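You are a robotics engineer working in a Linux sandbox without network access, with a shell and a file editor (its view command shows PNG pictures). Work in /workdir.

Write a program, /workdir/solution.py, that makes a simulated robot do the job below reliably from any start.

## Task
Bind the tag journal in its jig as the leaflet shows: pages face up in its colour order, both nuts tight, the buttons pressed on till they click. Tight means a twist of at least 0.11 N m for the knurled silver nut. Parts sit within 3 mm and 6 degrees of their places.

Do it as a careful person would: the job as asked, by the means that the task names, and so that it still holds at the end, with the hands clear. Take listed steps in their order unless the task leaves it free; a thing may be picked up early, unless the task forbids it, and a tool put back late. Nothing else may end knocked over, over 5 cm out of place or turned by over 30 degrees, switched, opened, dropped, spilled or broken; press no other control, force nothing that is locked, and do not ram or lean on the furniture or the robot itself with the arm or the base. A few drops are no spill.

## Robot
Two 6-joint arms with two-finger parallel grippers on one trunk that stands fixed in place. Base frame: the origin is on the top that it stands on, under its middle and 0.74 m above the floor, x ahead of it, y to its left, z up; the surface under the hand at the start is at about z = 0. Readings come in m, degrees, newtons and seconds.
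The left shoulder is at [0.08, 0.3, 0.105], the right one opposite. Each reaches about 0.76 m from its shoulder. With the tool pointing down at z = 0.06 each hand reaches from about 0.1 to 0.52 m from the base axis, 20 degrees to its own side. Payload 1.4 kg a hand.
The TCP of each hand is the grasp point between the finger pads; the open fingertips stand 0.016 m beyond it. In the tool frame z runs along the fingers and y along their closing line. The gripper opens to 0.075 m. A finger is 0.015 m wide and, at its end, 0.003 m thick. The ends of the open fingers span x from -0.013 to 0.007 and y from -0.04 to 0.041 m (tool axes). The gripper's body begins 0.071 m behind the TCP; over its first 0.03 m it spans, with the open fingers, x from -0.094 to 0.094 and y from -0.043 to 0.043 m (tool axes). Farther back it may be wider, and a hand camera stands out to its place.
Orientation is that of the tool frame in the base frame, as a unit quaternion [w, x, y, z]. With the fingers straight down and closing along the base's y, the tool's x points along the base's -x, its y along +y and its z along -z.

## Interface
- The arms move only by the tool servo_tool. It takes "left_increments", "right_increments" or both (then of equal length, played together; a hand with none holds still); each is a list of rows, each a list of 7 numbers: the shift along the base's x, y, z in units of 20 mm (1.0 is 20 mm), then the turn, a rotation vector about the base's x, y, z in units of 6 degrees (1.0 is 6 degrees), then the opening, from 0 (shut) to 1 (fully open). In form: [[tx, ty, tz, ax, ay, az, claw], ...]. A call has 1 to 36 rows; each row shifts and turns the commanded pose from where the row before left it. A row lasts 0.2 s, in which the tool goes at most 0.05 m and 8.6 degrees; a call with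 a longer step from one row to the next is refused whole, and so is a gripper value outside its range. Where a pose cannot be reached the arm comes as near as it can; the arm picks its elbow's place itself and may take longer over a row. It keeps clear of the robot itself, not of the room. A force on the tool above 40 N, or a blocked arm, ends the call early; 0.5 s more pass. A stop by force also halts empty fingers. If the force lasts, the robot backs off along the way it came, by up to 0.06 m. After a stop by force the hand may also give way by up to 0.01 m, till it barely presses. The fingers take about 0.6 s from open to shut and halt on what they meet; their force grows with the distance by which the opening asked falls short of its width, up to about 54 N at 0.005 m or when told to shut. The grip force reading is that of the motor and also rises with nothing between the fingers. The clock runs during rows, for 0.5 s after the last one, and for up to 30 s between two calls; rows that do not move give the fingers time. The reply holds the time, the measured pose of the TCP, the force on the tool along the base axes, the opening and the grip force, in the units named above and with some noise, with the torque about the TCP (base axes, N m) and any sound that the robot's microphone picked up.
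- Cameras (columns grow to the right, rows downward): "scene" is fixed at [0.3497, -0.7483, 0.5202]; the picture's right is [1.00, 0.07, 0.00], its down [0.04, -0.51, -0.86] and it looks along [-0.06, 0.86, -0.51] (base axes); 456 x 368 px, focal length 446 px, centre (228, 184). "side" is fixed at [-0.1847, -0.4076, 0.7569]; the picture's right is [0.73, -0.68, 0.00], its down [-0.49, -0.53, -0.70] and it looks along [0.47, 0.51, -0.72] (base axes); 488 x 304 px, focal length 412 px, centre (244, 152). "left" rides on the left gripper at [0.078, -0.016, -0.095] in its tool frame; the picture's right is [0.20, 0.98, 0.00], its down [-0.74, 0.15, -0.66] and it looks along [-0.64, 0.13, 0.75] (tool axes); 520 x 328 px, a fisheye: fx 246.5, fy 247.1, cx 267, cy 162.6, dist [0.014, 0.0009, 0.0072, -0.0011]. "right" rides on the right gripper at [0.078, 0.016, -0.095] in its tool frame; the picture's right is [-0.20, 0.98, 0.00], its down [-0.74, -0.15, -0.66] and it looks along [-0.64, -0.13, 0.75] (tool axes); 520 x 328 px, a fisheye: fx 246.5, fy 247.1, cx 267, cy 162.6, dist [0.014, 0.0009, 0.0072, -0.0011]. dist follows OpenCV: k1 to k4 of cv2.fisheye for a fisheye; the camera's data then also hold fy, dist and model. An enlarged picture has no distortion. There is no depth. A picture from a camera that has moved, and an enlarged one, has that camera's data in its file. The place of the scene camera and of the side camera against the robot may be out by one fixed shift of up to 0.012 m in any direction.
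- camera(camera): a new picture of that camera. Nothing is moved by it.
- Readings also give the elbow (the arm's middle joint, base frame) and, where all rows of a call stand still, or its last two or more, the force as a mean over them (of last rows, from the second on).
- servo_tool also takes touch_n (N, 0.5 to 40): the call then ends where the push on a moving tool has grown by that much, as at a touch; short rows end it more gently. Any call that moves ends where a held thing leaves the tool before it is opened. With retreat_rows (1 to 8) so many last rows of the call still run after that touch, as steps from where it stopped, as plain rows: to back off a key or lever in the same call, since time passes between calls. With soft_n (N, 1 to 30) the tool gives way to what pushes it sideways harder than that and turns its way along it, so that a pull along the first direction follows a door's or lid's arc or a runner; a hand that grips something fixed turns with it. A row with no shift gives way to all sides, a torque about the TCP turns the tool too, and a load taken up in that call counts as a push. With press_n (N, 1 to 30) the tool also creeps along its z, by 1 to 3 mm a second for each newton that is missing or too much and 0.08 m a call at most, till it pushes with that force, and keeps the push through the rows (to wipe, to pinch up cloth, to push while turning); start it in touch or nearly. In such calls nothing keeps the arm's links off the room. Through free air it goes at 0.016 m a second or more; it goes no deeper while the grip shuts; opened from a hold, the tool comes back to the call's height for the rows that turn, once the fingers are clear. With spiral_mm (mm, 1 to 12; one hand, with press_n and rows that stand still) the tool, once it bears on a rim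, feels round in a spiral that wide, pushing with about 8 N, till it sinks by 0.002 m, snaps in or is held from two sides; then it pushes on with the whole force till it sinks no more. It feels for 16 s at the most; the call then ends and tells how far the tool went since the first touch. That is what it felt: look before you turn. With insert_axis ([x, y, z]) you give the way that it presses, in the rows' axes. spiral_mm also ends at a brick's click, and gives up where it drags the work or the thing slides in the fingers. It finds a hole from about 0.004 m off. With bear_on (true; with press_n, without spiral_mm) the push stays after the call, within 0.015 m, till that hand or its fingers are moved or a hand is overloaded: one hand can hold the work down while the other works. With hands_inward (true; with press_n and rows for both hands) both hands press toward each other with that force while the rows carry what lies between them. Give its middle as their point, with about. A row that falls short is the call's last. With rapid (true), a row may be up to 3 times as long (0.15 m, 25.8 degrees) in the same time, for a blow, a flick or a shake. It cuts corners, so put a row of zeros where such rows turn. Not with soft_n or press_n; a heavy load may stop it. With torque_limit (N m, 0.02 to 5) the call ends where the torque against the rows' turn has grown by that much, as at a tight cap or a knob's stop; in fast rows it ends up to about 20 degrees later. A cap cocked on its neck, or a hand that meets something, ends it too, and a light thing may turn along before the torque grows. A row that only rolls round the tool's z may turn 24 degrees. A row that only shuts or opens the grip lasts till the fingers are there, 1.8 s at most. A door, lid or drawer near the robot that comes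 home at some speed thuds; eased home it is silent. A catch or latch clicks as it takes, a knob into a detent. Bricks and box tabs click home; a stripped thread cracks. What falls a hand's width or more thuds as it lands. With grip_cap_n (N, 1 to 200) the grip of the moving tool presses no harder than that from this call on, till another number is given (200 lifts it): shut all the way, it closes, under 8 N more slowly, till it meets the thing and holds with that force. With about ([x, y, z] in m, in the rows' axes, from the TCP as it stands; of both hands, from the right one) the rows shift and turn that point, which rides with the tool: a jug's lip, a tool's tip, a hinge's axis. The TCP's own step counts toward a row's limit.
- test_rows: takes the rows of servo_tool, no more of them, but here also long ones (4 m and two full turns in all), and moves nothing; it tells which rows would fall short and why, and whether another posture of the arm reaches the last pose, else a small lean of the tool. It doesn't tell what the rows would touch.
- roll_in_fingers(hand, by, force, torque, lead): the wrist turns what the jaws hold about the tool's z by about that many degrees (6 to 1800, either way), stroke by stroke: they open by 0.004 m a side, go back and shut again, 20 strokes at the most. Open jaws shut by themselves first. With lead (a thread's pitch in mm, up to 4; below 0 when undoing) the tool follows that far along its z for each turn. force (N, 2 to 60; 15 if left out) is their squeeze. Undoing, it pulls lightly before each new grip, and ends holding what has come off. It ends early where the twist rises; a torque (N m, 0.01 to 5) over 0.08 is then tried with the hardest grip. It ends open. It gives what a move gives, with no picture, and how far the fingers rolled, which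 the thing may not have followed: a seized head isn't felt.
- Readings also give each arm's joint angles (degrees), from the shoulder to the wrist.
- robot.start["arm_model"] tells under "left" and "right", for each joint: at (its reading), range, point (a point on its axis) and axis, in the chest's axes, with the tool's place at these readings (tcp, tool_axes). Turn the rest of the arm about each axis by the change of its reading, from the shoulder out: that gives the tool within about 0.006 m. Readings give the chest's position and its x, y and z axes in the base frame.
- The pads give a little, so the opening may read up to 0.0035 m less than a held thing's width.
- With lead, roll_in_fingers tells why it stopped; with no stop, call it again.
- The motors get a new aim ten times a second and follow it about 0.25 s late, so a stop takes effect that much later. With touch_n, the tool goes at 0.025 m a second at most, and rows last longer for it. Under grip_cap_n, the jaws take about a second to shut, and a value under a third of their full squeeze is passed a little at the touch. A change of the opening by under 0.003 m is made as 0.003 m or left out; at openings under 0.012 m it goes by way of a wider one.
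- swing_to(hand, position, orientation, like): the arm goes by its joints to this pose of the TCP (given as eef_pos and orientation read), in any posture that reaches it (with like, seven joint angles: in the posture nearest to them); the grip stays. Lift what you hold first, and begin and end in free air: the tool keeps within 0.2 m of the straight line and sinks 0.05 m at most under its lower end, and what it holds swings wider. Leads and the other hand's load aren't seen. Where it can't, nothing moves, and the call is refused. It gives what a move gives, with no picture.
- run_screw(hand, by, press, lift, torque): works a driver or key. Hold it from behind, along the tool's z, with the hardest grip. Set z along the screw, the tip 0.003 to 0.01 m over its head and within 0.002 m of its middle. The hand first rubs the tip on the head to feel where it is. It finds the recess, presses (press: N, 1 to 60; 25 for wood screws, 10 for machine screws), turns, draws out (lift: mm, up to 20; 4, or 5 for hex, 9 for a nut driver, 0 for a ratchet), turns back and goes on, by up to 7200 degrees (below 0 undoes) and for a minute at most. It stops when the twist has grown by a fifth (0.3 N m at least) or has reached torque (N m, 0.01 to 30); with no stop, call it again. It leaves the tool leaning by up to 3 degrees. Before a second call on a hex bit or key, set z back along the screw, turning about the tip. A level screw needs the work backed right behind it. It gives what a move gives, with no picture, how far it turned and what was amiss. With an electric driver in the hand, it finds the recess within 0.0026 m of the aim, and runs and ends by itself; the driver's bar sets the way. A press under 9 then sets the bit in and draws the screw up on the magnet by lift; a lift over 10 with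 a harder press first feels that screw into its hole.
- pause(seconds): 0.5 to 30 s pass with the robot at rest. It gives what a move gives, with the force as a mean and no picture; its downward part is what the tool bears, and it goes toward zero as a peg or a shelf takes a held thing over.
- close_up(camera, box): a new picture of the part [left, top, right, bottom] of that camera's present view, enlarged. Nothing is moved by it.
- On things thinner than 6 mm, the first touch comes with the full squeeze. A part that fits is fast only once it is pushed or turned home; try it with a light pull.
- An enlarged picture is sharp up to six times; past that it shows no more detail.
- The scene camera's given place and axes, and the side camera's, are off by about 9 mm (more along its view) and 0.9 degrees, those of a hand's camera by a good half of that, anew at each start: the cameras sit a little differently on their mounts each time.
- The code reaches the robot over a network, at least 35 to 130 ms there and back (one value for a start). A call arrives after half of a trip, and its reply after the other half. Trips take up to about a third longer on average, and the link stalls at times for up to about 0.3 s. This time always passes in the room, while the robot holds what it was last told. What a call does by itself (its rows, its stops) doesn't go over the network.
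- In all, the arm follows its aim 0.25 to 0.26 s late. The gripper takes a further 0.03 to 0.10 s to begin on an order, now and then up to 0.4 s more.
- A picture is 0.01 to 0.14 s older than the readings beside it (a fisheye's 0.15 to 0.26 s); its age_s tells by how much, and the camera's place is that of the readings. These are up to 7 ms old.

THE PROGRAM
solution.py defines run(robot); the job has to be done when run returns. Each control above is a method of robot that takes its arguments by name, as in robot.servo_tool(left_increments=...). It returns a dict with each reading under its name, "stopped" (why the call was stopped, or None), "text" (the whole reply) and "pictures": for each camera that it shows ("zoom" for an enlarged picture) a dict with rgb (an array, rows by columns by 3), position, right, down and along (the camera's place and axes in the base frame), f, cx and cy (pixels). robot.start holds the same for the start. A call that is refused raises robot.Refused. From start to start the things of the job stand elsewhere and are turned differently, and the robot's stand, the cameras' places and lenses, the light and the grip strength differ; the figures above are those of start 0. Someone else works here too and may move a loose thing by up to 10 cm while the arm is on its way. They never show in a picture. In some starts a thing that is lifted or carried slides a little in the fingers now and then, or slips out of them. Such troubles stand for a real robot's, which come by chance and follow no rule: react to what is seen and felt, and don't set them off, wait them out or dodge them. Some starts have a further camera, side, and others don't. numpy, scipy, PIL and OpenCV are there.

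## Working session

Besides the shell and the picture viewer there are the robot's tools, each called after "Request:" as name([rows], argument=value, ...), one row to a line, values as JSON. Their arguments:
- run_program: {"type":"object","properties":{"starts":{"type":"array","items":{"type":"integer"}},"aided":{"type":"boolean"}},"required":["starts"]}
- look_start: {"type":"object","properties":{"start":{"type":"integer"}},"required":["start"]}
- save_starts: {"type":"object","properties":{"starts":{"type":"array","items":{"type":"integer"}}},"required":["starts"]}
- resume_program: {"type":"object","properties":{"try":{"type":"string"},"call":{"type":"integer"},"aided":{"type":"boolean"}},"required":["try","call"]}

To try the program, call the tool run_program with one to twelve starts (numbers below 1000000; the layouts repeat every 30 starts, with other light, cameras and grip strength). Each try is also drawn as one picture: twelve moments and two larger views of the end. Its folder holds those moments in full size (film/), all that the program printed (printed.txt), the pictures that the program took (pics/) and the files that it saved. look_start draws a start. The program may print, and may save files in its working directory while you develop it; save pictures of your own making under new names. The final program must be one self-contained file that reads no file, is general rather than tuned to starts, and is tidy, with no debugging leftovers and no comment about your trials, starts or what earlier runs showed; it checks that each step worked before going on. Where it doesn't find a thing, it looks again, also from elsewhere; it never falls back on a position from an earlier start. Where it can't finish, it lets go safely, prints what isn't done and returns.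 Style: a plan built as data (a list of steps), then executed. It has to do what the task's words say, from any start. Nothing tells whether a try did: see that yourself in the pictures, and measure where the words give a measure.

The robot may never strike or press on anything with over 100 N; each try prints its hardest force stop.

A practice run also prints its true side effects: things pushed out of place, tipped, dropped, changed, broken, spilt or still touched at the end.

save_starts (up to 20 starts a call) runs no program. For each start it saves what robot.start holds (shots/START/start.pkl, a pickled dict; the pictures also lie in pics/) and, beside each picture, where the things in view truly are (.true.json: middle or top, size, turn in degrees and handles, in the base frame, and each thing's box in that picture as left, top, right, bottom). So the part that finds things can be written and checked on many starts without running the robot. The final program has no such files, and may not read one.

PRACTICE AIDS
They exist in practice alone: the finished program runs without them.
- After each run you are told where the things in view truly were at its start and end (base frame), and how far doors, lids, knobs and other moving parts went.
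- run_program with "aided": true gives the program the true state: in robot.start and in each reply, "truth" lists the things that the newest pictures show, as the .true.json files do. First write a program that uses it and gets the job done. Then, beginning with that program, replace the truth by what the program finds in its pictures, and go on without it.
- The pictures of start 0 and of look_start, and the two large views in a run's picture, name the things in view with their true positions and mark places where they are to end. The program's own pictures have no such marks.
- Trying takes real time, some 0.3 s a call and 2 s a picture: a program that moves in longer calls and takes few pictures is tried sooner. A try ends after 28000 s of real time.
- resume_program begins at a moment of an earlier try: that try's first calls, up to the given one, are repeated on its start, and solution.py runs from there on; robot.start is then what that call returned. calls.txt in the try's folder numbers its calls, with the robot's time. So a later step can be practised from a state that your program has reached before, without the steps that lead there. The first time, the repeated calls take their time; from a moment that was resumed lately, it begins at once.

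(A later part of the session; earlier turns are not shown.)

```bash
cd /workdir && cat runs/047_start303/printed.txt; wc -l runs/047_start303/calls.txt; cat src/h_job.py
```

```text
set on the first nut: the nut does not go on
set on the first nut: the hand did not get to the nut
set on the first nut: the hand did not get to the nut
set on the first nut: the hand did not get to the nut
set on the first nut: the nut is not seen in its place
set on the first nut: the nut is not seen in its place
set on the first nut: no nut is to be seen
Not done: set on the first nut; run the first nut down; set on the second nut; tighten the second nut; tighten the first nut; make sure of the second nut; press on the teal button; press on the cream button; look the journal over
2676 runs/047_start303/calls.txt


# ---------------------------------------------------------------- the job

PLATE_GRIP = 25                 # N
FLEX = 0.22 * MM                # by which the tool reads too low for each newton that it presses with
FIRMEST_PRESS = 34              # N, on a button
SNUG, TIGHT = 0.11, 0.17        # N m, on a nut
POST_SIDES = {"first": POST_Y * MM, "second": -POST_Y * MM}
AIMS = np.array([(0, 0, 0), (0, 0, 0), (1, 0, 0), (-1, 0, 0), (0, 1, 0), (0, -1, 0),
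                 (1, 1, 0), (-1, -1, 0), (1, -1, 0), (-1, 1, 0)]) * 1.2 * MM
YAWS = np.array([0, 0, 0] + [0, 0.8, -0.8, 0.4, -0.4, 1.5, -1.5] * 4) * DEG


class Binder:
    """Carries out the steps of the plan. Each step raises Trouble unless it is seen or felt to have worked."""

    def __init__(self, robot):
        self.bench = Bench(robot)
        self.scout, self.planner = Scout(self.bench), Planner(self.bench)
        self.posts, self.stud = Thing("posts", POSTS), Thing("stud", STUD)
        self.pile, self.nuts = 0.0, {}

    # -------- fetching

    def _take(self, thing, route):
        """Picks the thing up. False if, from close by, it is not what or where the route was made for."""
        bench, arm, planned, name = self.bench, route.arm, thing.pose, thing.name

        def goal(height):
            if thing.round:
                return shifted(route.start, thing.middle - apply(planned, thing.shape.middle) + EZ * height)
            return raised(thing.pose @ inverse(planned) @ route.start, height)

        def still_there():
            if not bench.check(arm, thing):
                bench.forget(thing)
                return False
            tilted = thing.pose[:3, 2] @ planned[:3, 2] < np.cos(8 * DEG)
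            return thing.name == name and within(goal(0), route.start, 6 * MM, 8 * DEG) and not tilted

        arm.travel(goal(55 * MM))
        arm.open(route.opening)
        bench.look(arm)
        if not still_there():
            return False
        arm.glide(goal(np.ptp(thing.corners[:, 2]) + 8 * MM))
        if not still_there():
            return False
        arm.glide(goal(2 * MM), speed=2 * CREEP)
        if not still_there():
            return False
        arm.glide(goal(0), speed=CREEP)
        if arm.tool[2, 3] > goal(MM)[2, 3]:
            arm.glide(goal(0), speed=CREEP)
        before = arm.tool
        if not within(before, goal(0), 6 * MM, 6 * DEG):
            raise Trouble(f"the hand did not get to the {thing.name}")
        arm.grip(HARDEST_GRIP if thing.round else PLATE_GRIP)
        exact = route.rest is None or not roughly(thing, goal(0))
        if arm.span < 5 * MM or exact and not arm.grips(thing):
            raise Trouble(f"the fingers did not close on the {thing.name}")
        bench.hand_over(thing, arm)
        dragged = np.abs((inverse(before) @ arm.tool)[:3, 3])
        bench.unsettle(thing, spread(np.array([0.5, 1.5, 0.4]) * MM + dragged, 0.7 * DEG))
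        arm.glide(raised(arm.tool, 28 * MM))
        if not bench.check(arm, thing) and exact:
            raise Trouble(f"the {thing.name} does not sit in the fingers as it should")
        return True

    def _release(self, arm):
        self.bench.hand_over(arm.held, None)
        arm.open(arm.span + 11 * MM)
        arm.glide(raised(arm.tool, 25 * MM))

    def _put_down(self, arm, rests):
        thing = arm.held
        T = next((T for rest in rests if (T := self.planner.letting_go(arm, rest)) is not None), None)
        if T is None:
            raise Trouble(f"there is nowhere to put the {thing.name} down")
        goal = T @ inverse(thing.local)
        floor = arm.lowest(goal) + 0.5 * MM
        arm.travel(raised(goal, 20 * MM))
        self.bench.check(arm, thing)
        arm.glide(raised(goal, floor + 5 * MM - arm.lowest(goal)))
        arm.glide(raised(goal, floor - arm.lowest(goal)), speed=CREEP)
        self._release(arm)
        if tilt(thing.kind, thing.pose[:3, 2]) < 55:
            thing.local = nudged(thing.local, np.r_[0, 0, 0, righting(thing.pose[:3, 2])])
        if thing.pose[2, 2] < 0 and thing.kind in REVERSIBLE:
            thing.local = thing.local @ swung(thing.shape.middle, EY * np.pi)
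        self.bench.unsettle(thing, MOVED[1])
        if not self.bench.check(arm, thing):
            self.bench.forget(thing)

    def _fetch(self, name, seat, lift):
        """Returns an arm that holds a part of that name and can bring it to the seat from that much higher."""
        for _ in range(8):
            thing = self.scout.find(name)
            route = self.planner.way(thing, seat, lift)
            try:
                if not self._take(thing, route):
                    continue
            except Trouble:
                self.planner.mishaps.append((route.start, MISHAP_COST))
                raise
            if route.rest is None:
                return route.arm
            self._put_down(route.arm, [route.rest] + self.planner.rests(thing))
        raise Trouble(f"the {name} could not be taken")

    # -------- setting a part on posts or on a stud

    def _sight(self, arm, pins, thing):
        """Measures the jig, the pins and the thing that goes on them in one picture."""
        bench, jig = self.bench, self.bench.jig
        if pins is self.posts:
            scene = apply(jig.pose, np.array(block((-20, 23), (-42, 42), (0, POST_HEIGHT))) * MM)
        else:
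            scene = apply(pins.pose, np.array(block((-20, 20), (-28, 28), [0])) * MM)
        near_end = thing.corners[thing.shape.corners[:, 0] > -20 * MM]
        picture = bench.zoom(arm, np.vstack([scene, near_end, apply(thing.pose, -8 * MM * EX)]))
        if thing.fitted:
            bench.observe(arm, picture, thing, [spread(np.array([0.15, 0.15, 0.3]) * MM, 0.2 * DEG)])
        elif not bench.observe(arm, picture, thing, MOVED) and not bench.check(arm, thing):
            raise Trouble(f"the {thing.name} has shifted in the fingers")
        if pins is self.posts:
            bench.observe(arm, picture, jig, share=0.05)
        else:
            bench.observe(arm, picture, bench.named("red cover")[0])
        bench.observe(arm, picture, pins, share=0.12 if pins is self.posts else 0.6)

    def _sinks(self, arm, goal):
        """Lowers the part past the pins' tips, where it is at the goal, and tells whether it went on.

        A button goes on only by a short way before its catch holds it up.
        """
        idle, least = arm.thrust, (1.3 if arm.held.name in STUD_X else 3.5) * MM
        for _ in range(7):
            arm.push(goal, 2.5 * MM)
            force = arm.thrust - idle
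            depth = goal[2, 3] - arm.tool[2, 3] - FLEX * max(force, 0)
            if depth > 3.5 * MM or force > 9:
                break
        return depth > least and np.linalg.norm(between(goal, arm.tool)[:2]) < 4 * MM

    def _slip_on(self, arm, pins, seat, tips):
        """Starts the held part on the pins. Seat and the tips' height are in the pins' frame.

        Returns the part's pose on its seat, turned as suits the arm.
        """
        thing, rise = arm.held, tips - seat[2, 3]
        T = self.planner.placing(arm, thing, inverse(thing.local), pins.pose @ seat, rise + 10 * MM)[1]
        if T is None:
            raise Trouble(f"the {thing.name} sits awkwardly in the fingers")
        seat, arm.latched = inverse(pins.pose) @ T, False

        def goal(height, shift=0.0):
            return shifted(pins.pose @ raised(seat, rise + height) @ inverse(thing.local), shift)

        if thing.round:
            aside = -unit(goal(0)[:3, 0] * (1, 1, 0)) * thing.kind.width * 0.7
        else:
            aside = -pins.pose[:3, 0] * (30 if goal(0)[:3, 0] @ pins.pose[:3, 0] > 0 else 50) * MM
        arm.travel(goal(14 * MM, aside))
        for aim in AIMS:
            self._sight(arm, pins, thing)
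            for height in (9, 5, 3):
                arm.glide(goal(height * MM, aim), speed=SLOW if height == 9 else CREEP)
                self._sight(arm, pins, thing)
            if self._sinks(arm, goal(0, aim)) or arm.latched:
                return seat
            arm.glide(goal(10 * MM, aim), goal(12 * MM, aside))
            self.bench.unsettle(pins, spread(np.array([0.4, 0.4, 0]) * MM, np.array([0, 0, 0.4]) * DEG))
        raise Trouble(f"the {thing.name} does not go on")

    def _lower(self, arm, seat):
        """Takes a plate down the posts to just above its seat.

        Where it catches on the step at the foot of their thread, it is lifted a little and tried again.
        """
        def goal(height, yaw=0.0, shift=0.0):
            return shifted(seat @ flat_pose(0, 0, height - self.pile, yaw) @ inverse(arm.held.local), shift)

        for yaw, next_yaw, aim in zip(YAWS, YAWS[1:], np.vstack([0.6 * AIMS, 1.1 * AIMS, 0.8 * AIMS])):
            arm.follow([goal((THREAD_FOOT - 5.5) * MM, yaw, aim)], 2 * SLOW)
            if arm.tool[2, 3] < goal(max((THREAD_FOOT - 2) * MM, self.pile + 2 * MM))[2, 3]:
                break
            arm.glide(goal((THREAD_FOOT + 5) * MM, next_yaw))
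        else:
            raise Trouble(f"the {arm.held.name} sticks on the posts")
        arm.follow([arm.above(goal(self.pile + 1.5 * MM, yaw), seat[2, 3] + MM)], 4 * CREEP)

    def _expect_posts(self):
        play = spread(np.array([0.5, 0.5, 0.1]) * MM, np.array([0.1, 0.1, 0.5]) * DEG)
        self.bench.attach(self.posts, self.bench.jig, np.eye(4), play)

    def _confirm(self, arm, thing, pins, seat):
        """Makes sure that a part that has been let go lies on its seat."""
        least, angle = 0.72 if thing.small else 0.55, (12 if thing.round else 4) * DEG
        for again in (False, True):
            if again:
                arm.glide(raised(arm.tool, 25 * MM))
            self.bench.attach(thing, pins, seat, spread(0.8 * MM, 1 * DEG))
            if self.bench.check(arm, thing, least) and within(pins.pose @ seat, thing.pose, 3.5 * MM, angle):
                return
        self.bench.forget(thing)
        raise Trouble(f"the {thing.name} is not seen in its place")

    # -------- the steps

    def survey(self):
        self.scout.survey()

    def thread(self, name):
        self._expect_posts()
        seat, tips = pose(EZ * self.pile), POST_HEIGHT * MM
        thing = self.scout.find(name)
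        if not any(within(self.posts.pose @ seat @ T, thing.pose, 4.5 * MM, 4 * DEG) for T in symmetries(thing.kind)):
            arm = self._fetch(name, raised(self.posts.pose @ seat, 3 * MM), tips - self.pile + 10 * MM)
            thing = arm.held
            seat = raised(self._slip_on(arm, self.posts, raised(seat, 3 * MM), tips), -3 * MM)
            self._lower(arm, self.posts.pose @ seat)
            self._release(arm)
            self._confirm(arm, thing, self.posts, seat)
        self.bench.attach(thing, self.posts, seat, MOVED[0])
        self.pile += thing.kind.height

    def set_nut(self, side):
        self._expect_posts()
        seat = pose((0, POST_SIDES[side], (POST_HEIGHT - 6) * MM))
        arm = self._fetch("nut", self.posts.pose @ seat, 20 * MM)
        nut = arm.held
        self._slip_on(arm, self.posts, seat, POST_HEIGHT * MM)
        self._release(arm)
        self._confirm(arm, nut, self.posts, seat)
        self.nuts[side] = nut

    def _stroke(self, place):
        """The arm that can roll farthest round a place, and the tool's poses, from there, for a clockwise stroke."""
        strokes = []
        for arm, lean in itertools.product(self.bench.arms, (0, 4, 8, 12)):
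            poses = [pose(rotation=hand_down(arm.easy_heading(place) + angle * DEG, lean * DEG)) @ pose(-12 * MM * EZ)
                     for angle in range(104, -105, -8)]
            cost = lean / 4 + np.linalg.norm(place - arm.chain.points[0])
            for reachable, run in itertools.groupby(poses, lambda T: arm.slack(shifted(T, place)) > 7 * DEG):
                if reachable:
                    strokes.append((arm, list(run), cost))
        if not strokes:
            raise Trouble("no arm can turn the nut")
        return max(strokes, key=lambda stroke: len(stroke[1]) - stroke[2])[:2]

    def tighten(self, side, twist):
        """Turns a nut, stroke by stroke, till it has twice been felt to take that twist."""
        nut, opening, felt = self.nuts[side], NUT.width + 13 * MM, 0
        self._expect_posts()
        height = np.clip(nut.middle[2] - NUT.height / 2 - self.posts.pose[2, 3], self.pile - 2 * MM, self.pile + 3 * MM)
        play = spread(np.array([0.2, 0.2, 1]) * MM, DEG)
        self.bench.attach(nut, self.posts, pose((0, POST_SIDES[side], height)), play)
        arm, stroke = self._stroke(nut.middle)

        def goals(lift=0.0):
            level = self.posts.pose[2, 3] + self.pile
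            level += np.clip(nut.middle[2] + 2.5 * MM - level, 6.5 * MM, 10.5 * MM)
            return [shifted(T, (*nut.middle[:2], level + lift)) for T in stroke]

        self.bench.make_way_for(arm)
        arm.travel(goals(22 * MM)[0])
        arm.open(opening)
        self._sight(arm, self.posts, nut)
        arm.glide(goals(3 * MM)[0], speed=3 * CREEP)
        for _ in range(600 // len(stroke)):
            self._sight(arm, self.posts, nut)
            arm.glide(goals()[0], speed=CREEP)
            arm.grip(HARDEST_GRIP)
            if not arm.grips(nut):
                raise Trouble("the fingers did not close on the nut")
            as_gripped = pose(EX * (inverse(goals()[0]) @ arm.tool)[0, 3])
            for reading in arm.wind([T @ as_gripped for T in goals(-MM)], SNUG):
                felt += reading > twist
                if felt == 2:
                    break
            arm.open(opening)
            if felt == 2:
                arm.glide(raised(arm.tool, 25 * MM))
                return
            self._sight(arm, self.posts, nut)
            way_back = goals(4 * MM)[arm.progress(stroke)::-1]
            arm.glide(way_back[0], *way_back)
        raise Trouble("the nut does not get tight")

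    def press_on(self, name):
        bench, cover = self.bench, self.bench.named("red cover")[0]
        bench.unsettle(cover, spread(0.7 * MM, np.array([0.5, 0.5, 1.5]) * DEG))
        play = spread(np.array([0.5, 0.5, 0.1]) * MM, 0)
        bench.attach(self.stud, cover, pose((STUD_X[name] * MM, 0, COVER.height)), play)
        arm = self._fetch(name, self.stud.pose, 20 * MM)
        button = arm.held
        seat = self._slip_on(arm, self.stud, np.eye(4), STUD_HEIGHT * MM)
        home = self.stud.pose @ seat @ inverse(button.local)
        for _ in range(16):
            if arm.latched or arm.thrust > FIRMEST_PRESS or arm.sideways_lag > 15 * MM:
                break
            arm.push(home, 2 * MM)
        arm.follow([home], 3 * CREEP)
        if arm.latched:
            self._release(arm)
        if not arm.latched:
            raise Trouble(f"the {name} has not clicked on, or has come loose again")
        bench.attach(button, self.stud, seat, MOVED[0])

    def inspect(self):
        cover = self.bench.named("red cover")[0]
        on_top = [thing for thing in self.bench.things if thing.fitted and thing.round]
        if unseen := self.scout.unseen(on_top + [cover], cover.middle):
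            raise Trouble(f"the {unseen[0].name} is not seen in its place")

    # -------- when something goes wrong

    def free_hands(self):
        """Puts down what a hand holds, notes what it has lost, and lifts both hands clear."""
        for arm in self.bench.arms:
            if arm.held and not arm.lost_hold:
                with suppress(Trouble):
                    self._put_down(arm, self.planner.rests(arm.held))
            if arm.lost_hold:
                self.bench.forget(arm.held)
            if arm.held:
                arm.glide(raised(arm.tool, -self.planner.way_down(arm)))
                self._release(arm)
            elif arm.claw == 0:
                arm.open(arm.reading("opening") + 10 * MM)
            arm.travel(arm.above(arm.tool, CLEAR_HEIGHT))

    def withdraw(self):
        self.free_hands()
        for arm in self.bench.arms:
            self.bench.park(arm)
            arm.open()

    def achieves(self, step):
        for attempt in range(7):
            try:
                if attempt:
                    self.free_hands()
                step.action(self, *step.arguments)
                return True
            except (Trouble, np.linalg.LinAlgError) as trouble:
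                print(f"{step.title}: {trouble}")
        return False


Step = namedtuple("Step", "title action arguments", defaults=[()])
PAGE_ORDER = ["black", "pink", "cream", "teal", "yellow", "purple"]
LAYERS = [name for colour in PAGE_ORDER for name in (f"{colour} page", "spacer")] + ["red cover", "brass bar"]
PLAN = ([Step("find the parts", Binder.survey)]
        + [Step(f"thread the {name} on the posts", Binder.thread, [name]) for name in LAYERS]
        + [Step("set on the first nut", Binder.set_nut, ["first"]),
           Step("run the first nut down", Binder.tighten, ["first", SNUG]),
           Step("set on the second nut", Binder.set_nut, ["second"]),
           Step("tighten the second nut", Binder.tighten, ["second", TIGHT]),
           Step("tighten the first nut", Binder.tighten, ["first", TIGHT]),
           Step("make sure of the second nut", Binder.tighten, ["second", TIGHT])]
        + [Step(f"press on the {name}", Binder.press_on, [name]) for name in STUD_X]
        + [Step("look the journal over", Binder.inspect)])
LAST_STEP = Step("take the hands away", Binder.withdraw)


def run(robot):
    binder = Binder(robot)
    undone = list(itertools.dropwhile(binder.achieves, PLAN))
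    if not binder.achieves(LAST_STEP):
        undone.append(LAST_STEP)
    print("Not done: " + "; ".join(step.title for step in undone) if undone else "The journal is bound.")
```

View /workdir/pics/m.png

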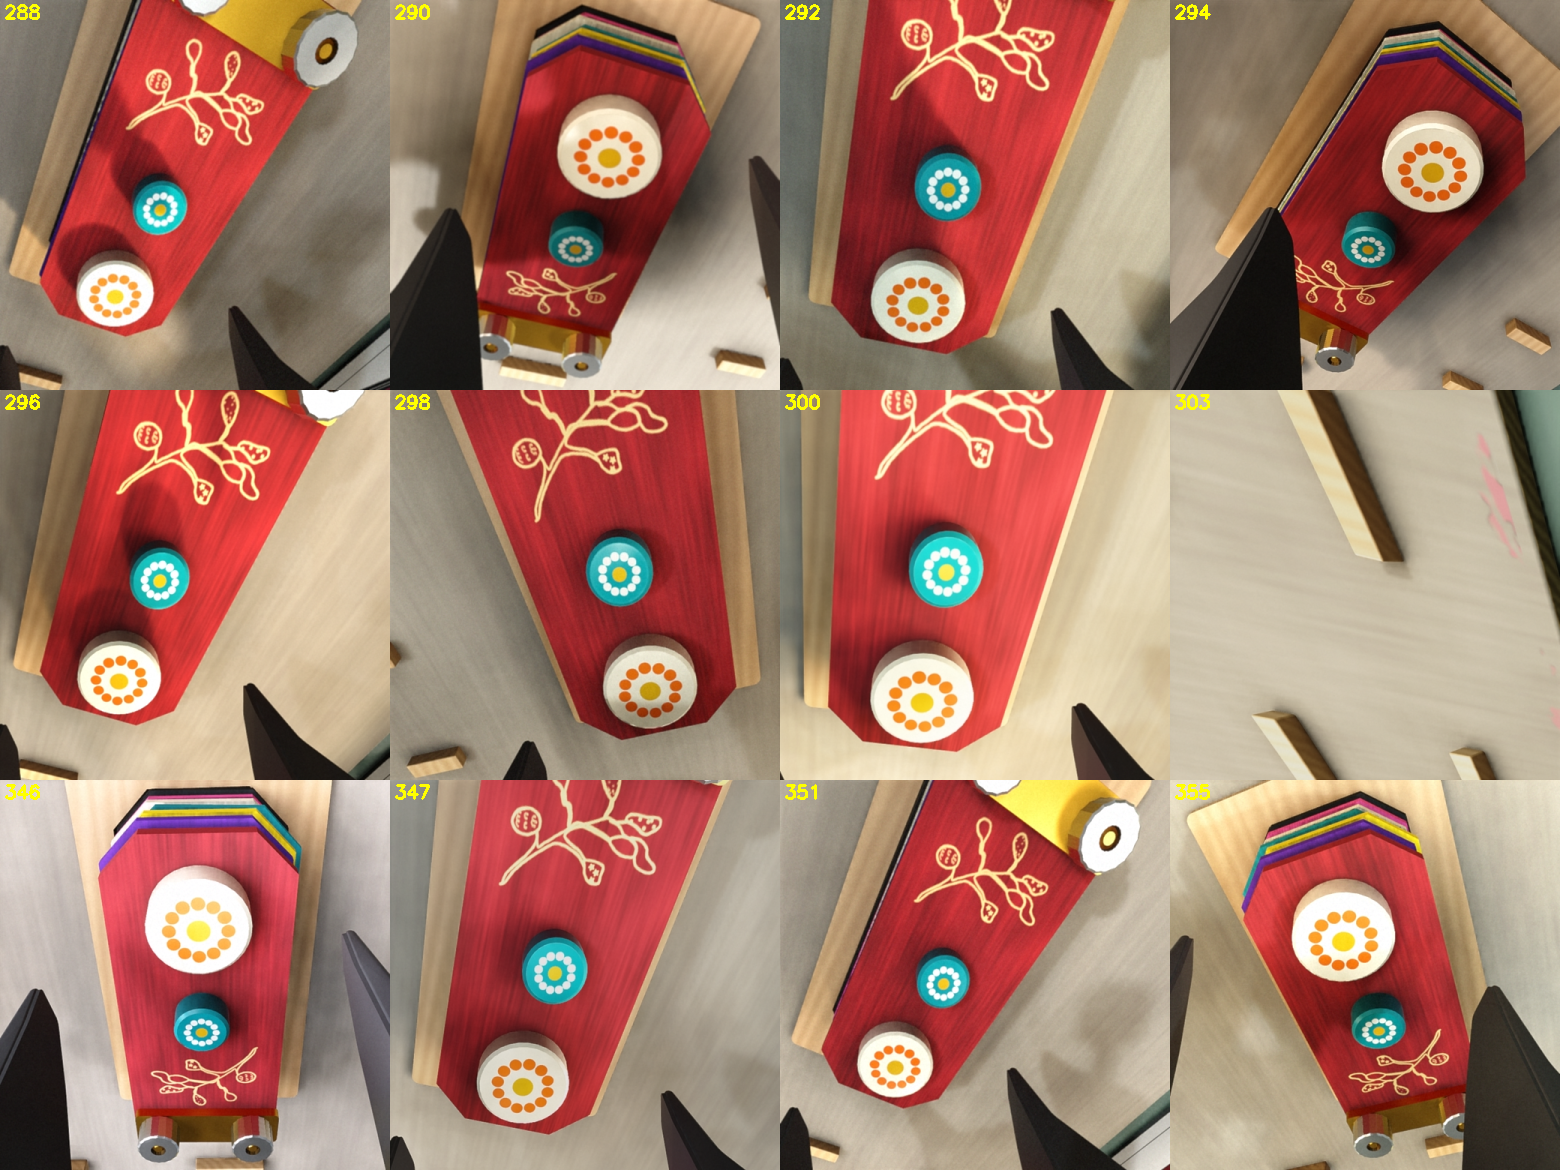

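```bash
cd /workdir && cat sheet.py; sed -n 480,790p runs/047_start303/calls.txt | cut -c1-110; ls runs/047_start303 runs/047_start303/pics | head -30
```

```text
# dev: sheet.py RUNDIR lo hi -> pics/m.png (pictures of a clean run)
import sys,glob,cv2,numpy as np
fs=sorted(glob.glob(sys.argv[1]+'/pics/*.png'),key=lambda f:int(f.split('/')[-1].split('_')[0]))
fs=[f for f in fs if int(sys.argv[2])<=int(f.split('/')[-1].split('_')[0])<=int(sys.argv[3])]
S=int(sys.argv[4]) if len(sys.argv)>4 else 260; n=1560//S; tiles=[]
for f in fs:
    a=cv2.imread(f); s=S/max(a.shape[:2]); a=cv2.resize(a,None,fx=s,fy=s,interpolation=cv2.INTER_AREA)
    t=np.zeros((S,S,3),np.uint8); t[:a.shape[0],:a.shape[1]]=a; cv2.putText(t,f.split('/')[-1][:-4],(4,16),0,.5,(0,255,255),1); tiles.append(t)
while len(tiles)%n: tiles.append(0*tiles[0])
cv2.imwrite('pics/m.png',np.vstack([np.hstack(tiles[i:i+n]) for i in range(0,len(tiles),n)]))
480 842.3 s servo_tool
481 842.3 s close_up
482 843.8 s servo_tool
483 846.1 s servo_tool
484 848.1 s servo_tool
485 848.1 s close_up
486 853.0 s servo_tool
487 853.1 s close_up
488 855.9 s servo_tool
489 856.0 s close_up
490 857.9 s servo_tool
491 857.9 s close_up
492 859.6 s servo_tool
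493 859.6 s close_up
494 861.3 s servo_tool
495 862.9 s servo_tool
496 864.4 s servo_tool
497 865.6 s servo_tool
498 867.0 s servo_tool
499 868.1 s servo_tool
500 869.5 s servo_tool
501 871.3 s servo_tool
502 873.2 s servo_tool
503 873.3 s close_up
504 880.1 s servo_tool
505 882.5 s servo_tool
506 882.6 s camera
507 882.7 s close_up
508 885.1 s servo_tool
509 885.2 s close_up
510 888.2 s servo_tool
511 888.3 s close_up
512 890.1 s servo_tool
513 891.7 s servo_tool
514 893.4 s servo_tool
515 895.6 s servo_tool
516 895.7 s close_up
517 900.4 s servo_tool
518 900.5 s close_up
519 901.9 s servo_tool
520 902.0 s close_up
521 903.9 s servo_tool
522 903.9 s close_up
523 905.4 s servo_tool
524 905.5 s close_up
525 907.1 s servo_tool
526 908.7 s servo_tool
527 910.3 s servo_tool
528 911.8 s servo_tool
529 913.4 s servo_tool
530 914.9 s servo_tool
531 917.1 s servo_tool
532 917.2 s close_up
533 918.6 s servo_tool
534 918.7 s close_up
535 920.8 s servo_tool
536 920.9 s close_up
537 922.5 s servo_tool
538 922.6 s close_up
539 924.3 s servo_tool
540 925.9 s servo_tool
541 927.5 s servo_tool
542 929.1 s servo_tool
543 930.7 s servo_tool
544 932.9 s servo_tool
545 932.9 s close_up
546 934.5 s servo_tool
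547 934.5 s close_up
548 936.6 s servo_tool
549 936.7 s close_up
550 938.4 s servo_tool
551 938.4 s close_up
552 940.1 s servo_tool
553 941.7 s servo_tool
554 943.2 s servo_tool
555 944.8 s servo_tool
556 946.8 s servo_tool
557 946.9 s close_up
558 948.3 s servo_tool
559 948.4 s close_up
560 950.5 s servo_tool
561 950.6 s close_up
562 952.3 s servo_tool
563 952.3 s close_up
564 954.0 s servo_tool
565 955.6 s servo_tool
566 957.1 s servo_tool
567 958.7 s servo_tool
568 960.3 s servo_tool
569 962.6 s servo_tool
570 962.7 s close_up
571 964.4 s servo_tool
572 964.4 s close_up
573 966.5 s servo_tool
574 966.6 s close_up
575 968.2 s servo_tool
576 968.3 s close_up
577 970.0 s servo_tool
578 971.5 s servo_tool
579 973.1 s servo_tool
580 974.7 s servo_tool
581 976.8 s servo_tool
582 976.9 s close_up
583 978.4 s servo_tool
584 978.4 s close_up
585 980.5 s servo_tool
586 980.6 s close_up
587 982.1 s servo_tool
588 982.1 s close_up
589 983.8 s servo_tool
590 985.4 s servo_tool
591 986.9 s servo_tool
592 988.5 s servo_tool
593 990.1 s servo_tool
594 992.2 s servo_tool
595 992.3 s close_up
596 993.8 s servo_tool
597 993.8 s close_up
598 995.9 s servo_tool
599 996.0 s close_up
600 997.6 s servo_tool
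601 997.7 s close_up
602 999.4 s servo_tool
603 1000.9 s servo_tool
604 1002.5 s servo_tool
605 1004.0 s servo_tool
606 1005.6 s servo_tool
607 1007.8 s servo_tool
608 1007.8 s close_up
609 1009.3 s servo_tool
610 1009.4 s close_up
611 1011.5 s servo_tool
612 1011.5 s close_up
613 1013.0 s servo_tool
614 1013.1 s close_up
615 1014.8 s servo_tool
616 1016.3 s servo_tool
617 1017.9 s servo_tool
618 1019.5 s servo_tool
619 1021.0 s servo_tool
620 1023.2 s servo_tool
621 1023.2 s close_up
622 1024.7 s servo_tool
623 1024.8 s close_up
624 1026.9 s servo_tool
625 1026.9 s close_up
626 1028.8 s servo_tool
627 1028.9 s close_up
628 1030.6 s servo_tool
629 1032.1 s servo_tool
630 1033.7 s servo_tool
631 1035.3 s servo_tool
632 1037.3 s servo_tool
633 1037.3 s close_up
634 1039.0 s servo_tool
635 1039.1 s close_up
636 1041.2 s servo_tool
637 1041.2 s close_up
638 1042.9 s servo_tool
639 1043.0 s close_up
640 1044.7 s servo_tool
641 1046.2 s servo_tool
642 1047.8 s servo_tool
643 1049.4 s servo_tool
644 1051.0 s servo_tool
645 1053.3 s servo_tool
646 1055.3 s servo_tool
647 1061.6 s servo_tool
648 1062.8 s servo_tool
649 1066.3 s servo_tool
650 1067.5 s servo_tool
651 1070.7 s servo_tool
652 1071.8 s servo_tool
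653 1074.0 s servo_tool
654 1075.7 s servo_tool
655 1077.7 s servo_tool
656 1079.9 s servo_tool
657 1080.6 s test_rows
658 1082.8 s servo_tool
659 1084.2 s servo_tool
660 1084.2 s camera
661 1084.3 s close_up
662 1086.4 s servo_tool
663 1087.8 s servo_tool
664 1087.8 s camera
665 1088.1 s close_up
666 1095.5 s servo_tool
667 1095.7 s test_rows
668 1097.5 s test_rows
669 1099.8 s test_rows
670 1102.3 s test_rows
671 1110.2 s servo_tool
672 1111.1 s servo_tool
673 1112.5 s servo_tool
674 1112.5 s camera
675 1112.6 s close_up
676 1115.0 s servo_tool
677 1115.1 s close_up
678 1117.9 s servo_tool
679 1118.0 s close_up
680 1119.4 s servo_tool
681 1122.3 s servo_tool
682 1124.3 s servo_tool
683 1127.1 s servo_tool
684 1128.3 s servo_tool
685 1130.3 s servo_tool
686 1141.1 s servo_tool
687 1141.2 s test_rows
688 1144.4 s test_rows
689 1147.9 s test_rows
690 1155.5 s servo_tool
691 1155.6 s camera
692 1155.7 s close_up
693 1158.1 s servo_tool
694 1158.2 s close_up
695 1160.4 s servo_tool
696 1160.5 s close_up
697 1164.8 s servo_tool
698 1169.5 s servo_tool
699 1171.4 s servo_tool
700 1174.0 s servo_tool
701 1175.2 s servo_tool
702 1177.3 s servo_tool
703 1181.0 s test_rows
704 1185.4 s test_rows
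705 1188.6 s servo_tool
706 1188.6 s camera
707 1188.7 s close_up
708 1191.2 s servo_tool
709 1191.2 s close_up
710 1194.1 s servo_tool
711 1194.1 s close_up
712 1200.2 s servo_tool
713 1206.7 s servo_tool
714 1208.7 s servo_tool
715 1211.2 s servo_tool
716 1212.4 s servo_tool
717 1214.4 s servo_tool
718 1220.0 s test_rows
719 1222.2 s servo_tool
720 1222.2 s camera
721 1222.3 s close_up
722 1224.8 s servo_tool
723 1224.8 s close_up
724 1227.9 s servo_tool
725 1228.0 s close_up
726 1229.4 s servo_tool
727 1231.2 s servo_tool
728 1233.1 s servo_tool
729 1233.2 s close_up
730 1239.1 s servo_tool
731 1239.2 s close_up
732 1240.9 s servo_tool
733 1240.9 s close_up
734 1243.0 s servo_tool
735 1243.0 s close_up
736 1244.7 s servo_tool
737 1244.8 s close_up
738 1246.5 s servo_tool
739 1248.1 s servo_tool
740 1249.6 s servo_tool
741 1251.0 s servo_tool
742 1253.0 s servo_tool
743 1253.0 s close_up
744 1255.2 s servo_tool
745 1255.2 s close_up
746 1257.3 s servo_tool
747 1259.3 s servo_tool
748 1261.3 s servo_tool
749 1262.8 s servo_tool
750 1262.9 s camera
751 1263.2 s close_up
752 1264.5 s close_up
753 1265.7 s close_up
754 1267.0 s close_up
755 1268.3 s close_up
756 1269.6 s close_up
757 1275.8 s servo_tool
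758 1275.9 s camera
759 1276.3 s close_up
760 1277.4 s close_up
761 1278.7 s close_up
762 1280.0 s close_up
763 1281.3 s close_up
764 1287.5 s servo_tool
765 1287.5 s camera
766 1287.8 s close_up
767 1289.1 s close_up
768 1290.4 s close_up
769 1299.3 s servo_tool
770 1300.1 s servo_tool
771 1300.2 s camera
772 1300.5 s close_up
773 1301.8 s close_up
774 1303.1 s close_up
775 1304.3 s close_up
776 1305.6 s close_up
777 1306.9 s close_up
778 1308.2 s close_up
779 1309.5 s close_up
780 1315.7 s servo_tool
781 1315.8 s camera
782 1316.2 s close_up
783 1317.5 s close_up
784 1318.8 s close_up
785 1320.2 s close_up
786 1321.6 s close_up
787 1322.8 s close_up
788 1324.1 s close_up
789 1325.4 s close_up
790 1330.2 s servo_tool
runs/047_start303:
calls.txt
film
film.png
pics
printed.txt
solution.py

runs/047_start303/pics:
000_left.json
000_left.png
000_right.json
000_right.png
000_scene.json
000_scene.png
000_side.json
000_side.png
004_left.json
004_left.png
005_zoom.json
005_zoom.png
006_zoom.json
006_zoom.png
007_zoom.json
007_zoom.png
008_zoom.json
008_zoom.png
009_zoom.json
009_zoom.png
010_zoom.json
```

```bash
cd /workdir && python sheet.py runs/047_start303 470 560 260
```

```text
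(no output)
```

View /workdir/pics/m.png

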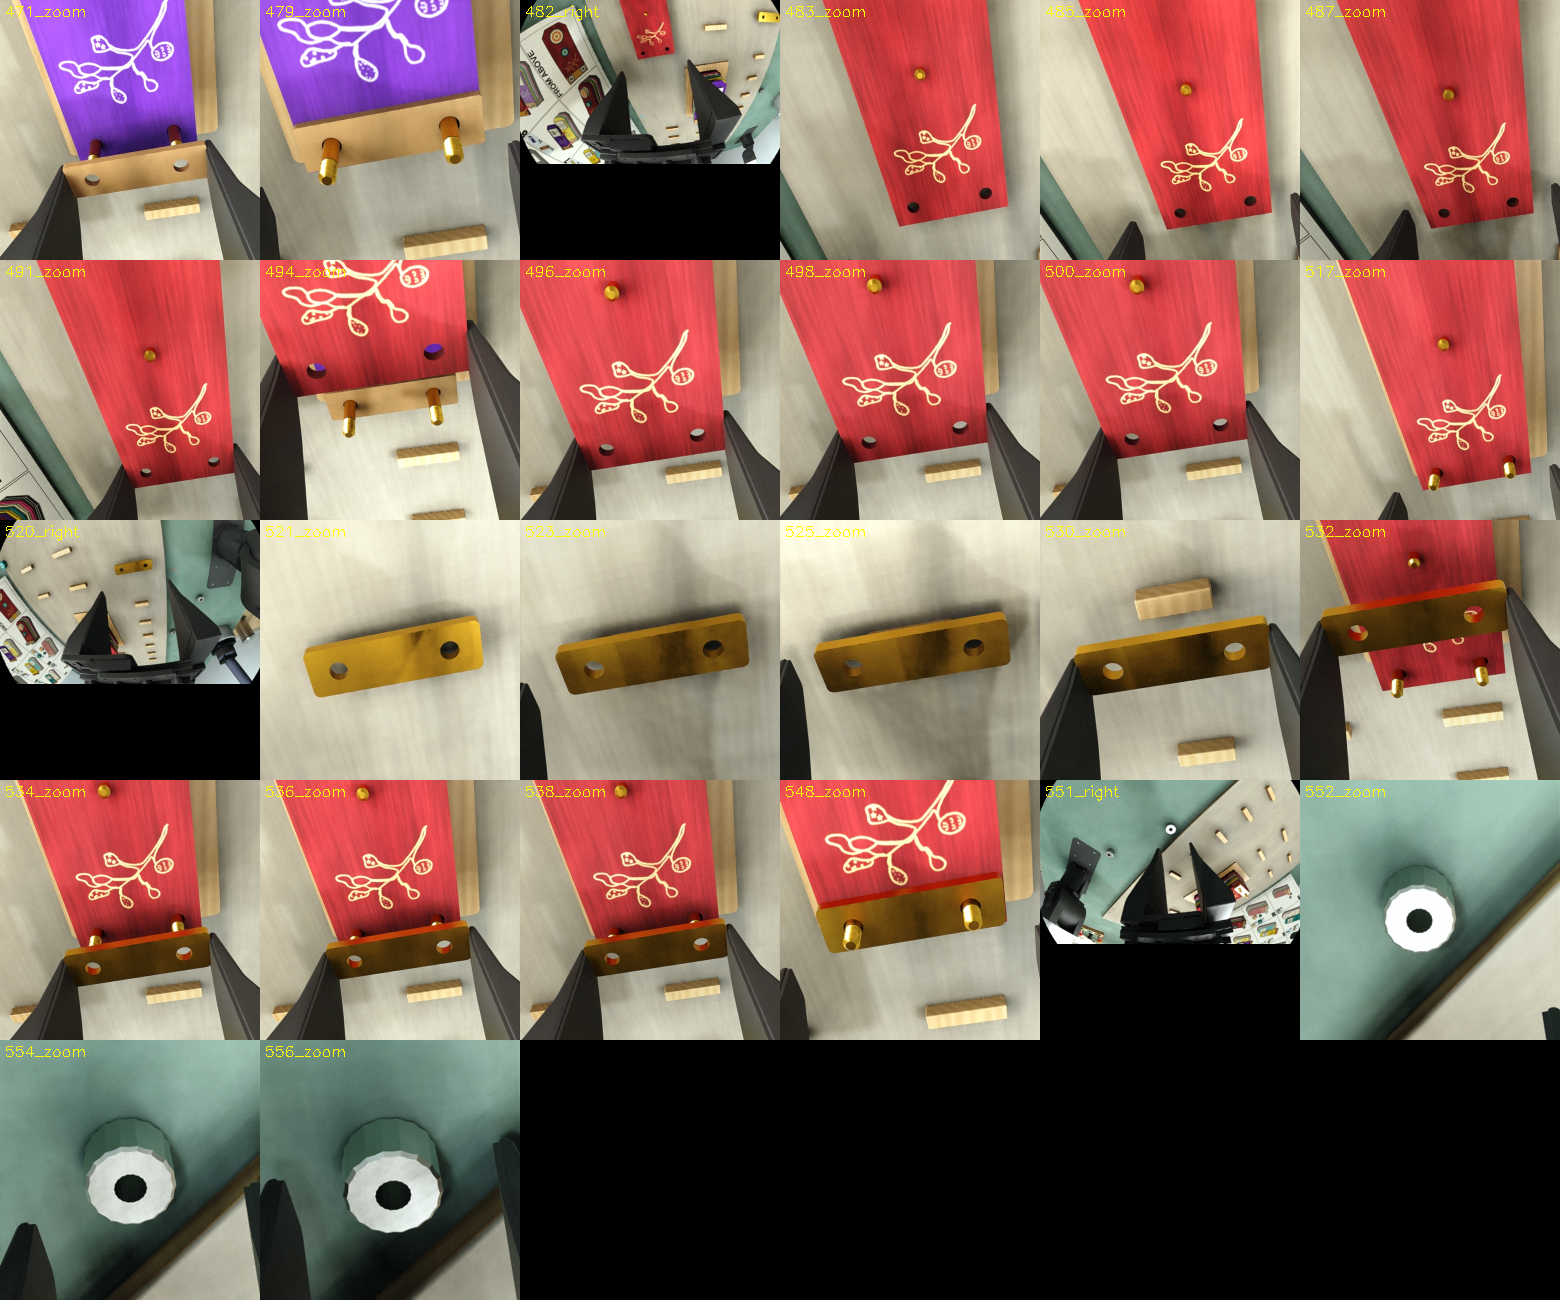

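```bash
cd /workdir && python sheet.py runs/047_start303 557 660 260
```

```text
(no output)
```

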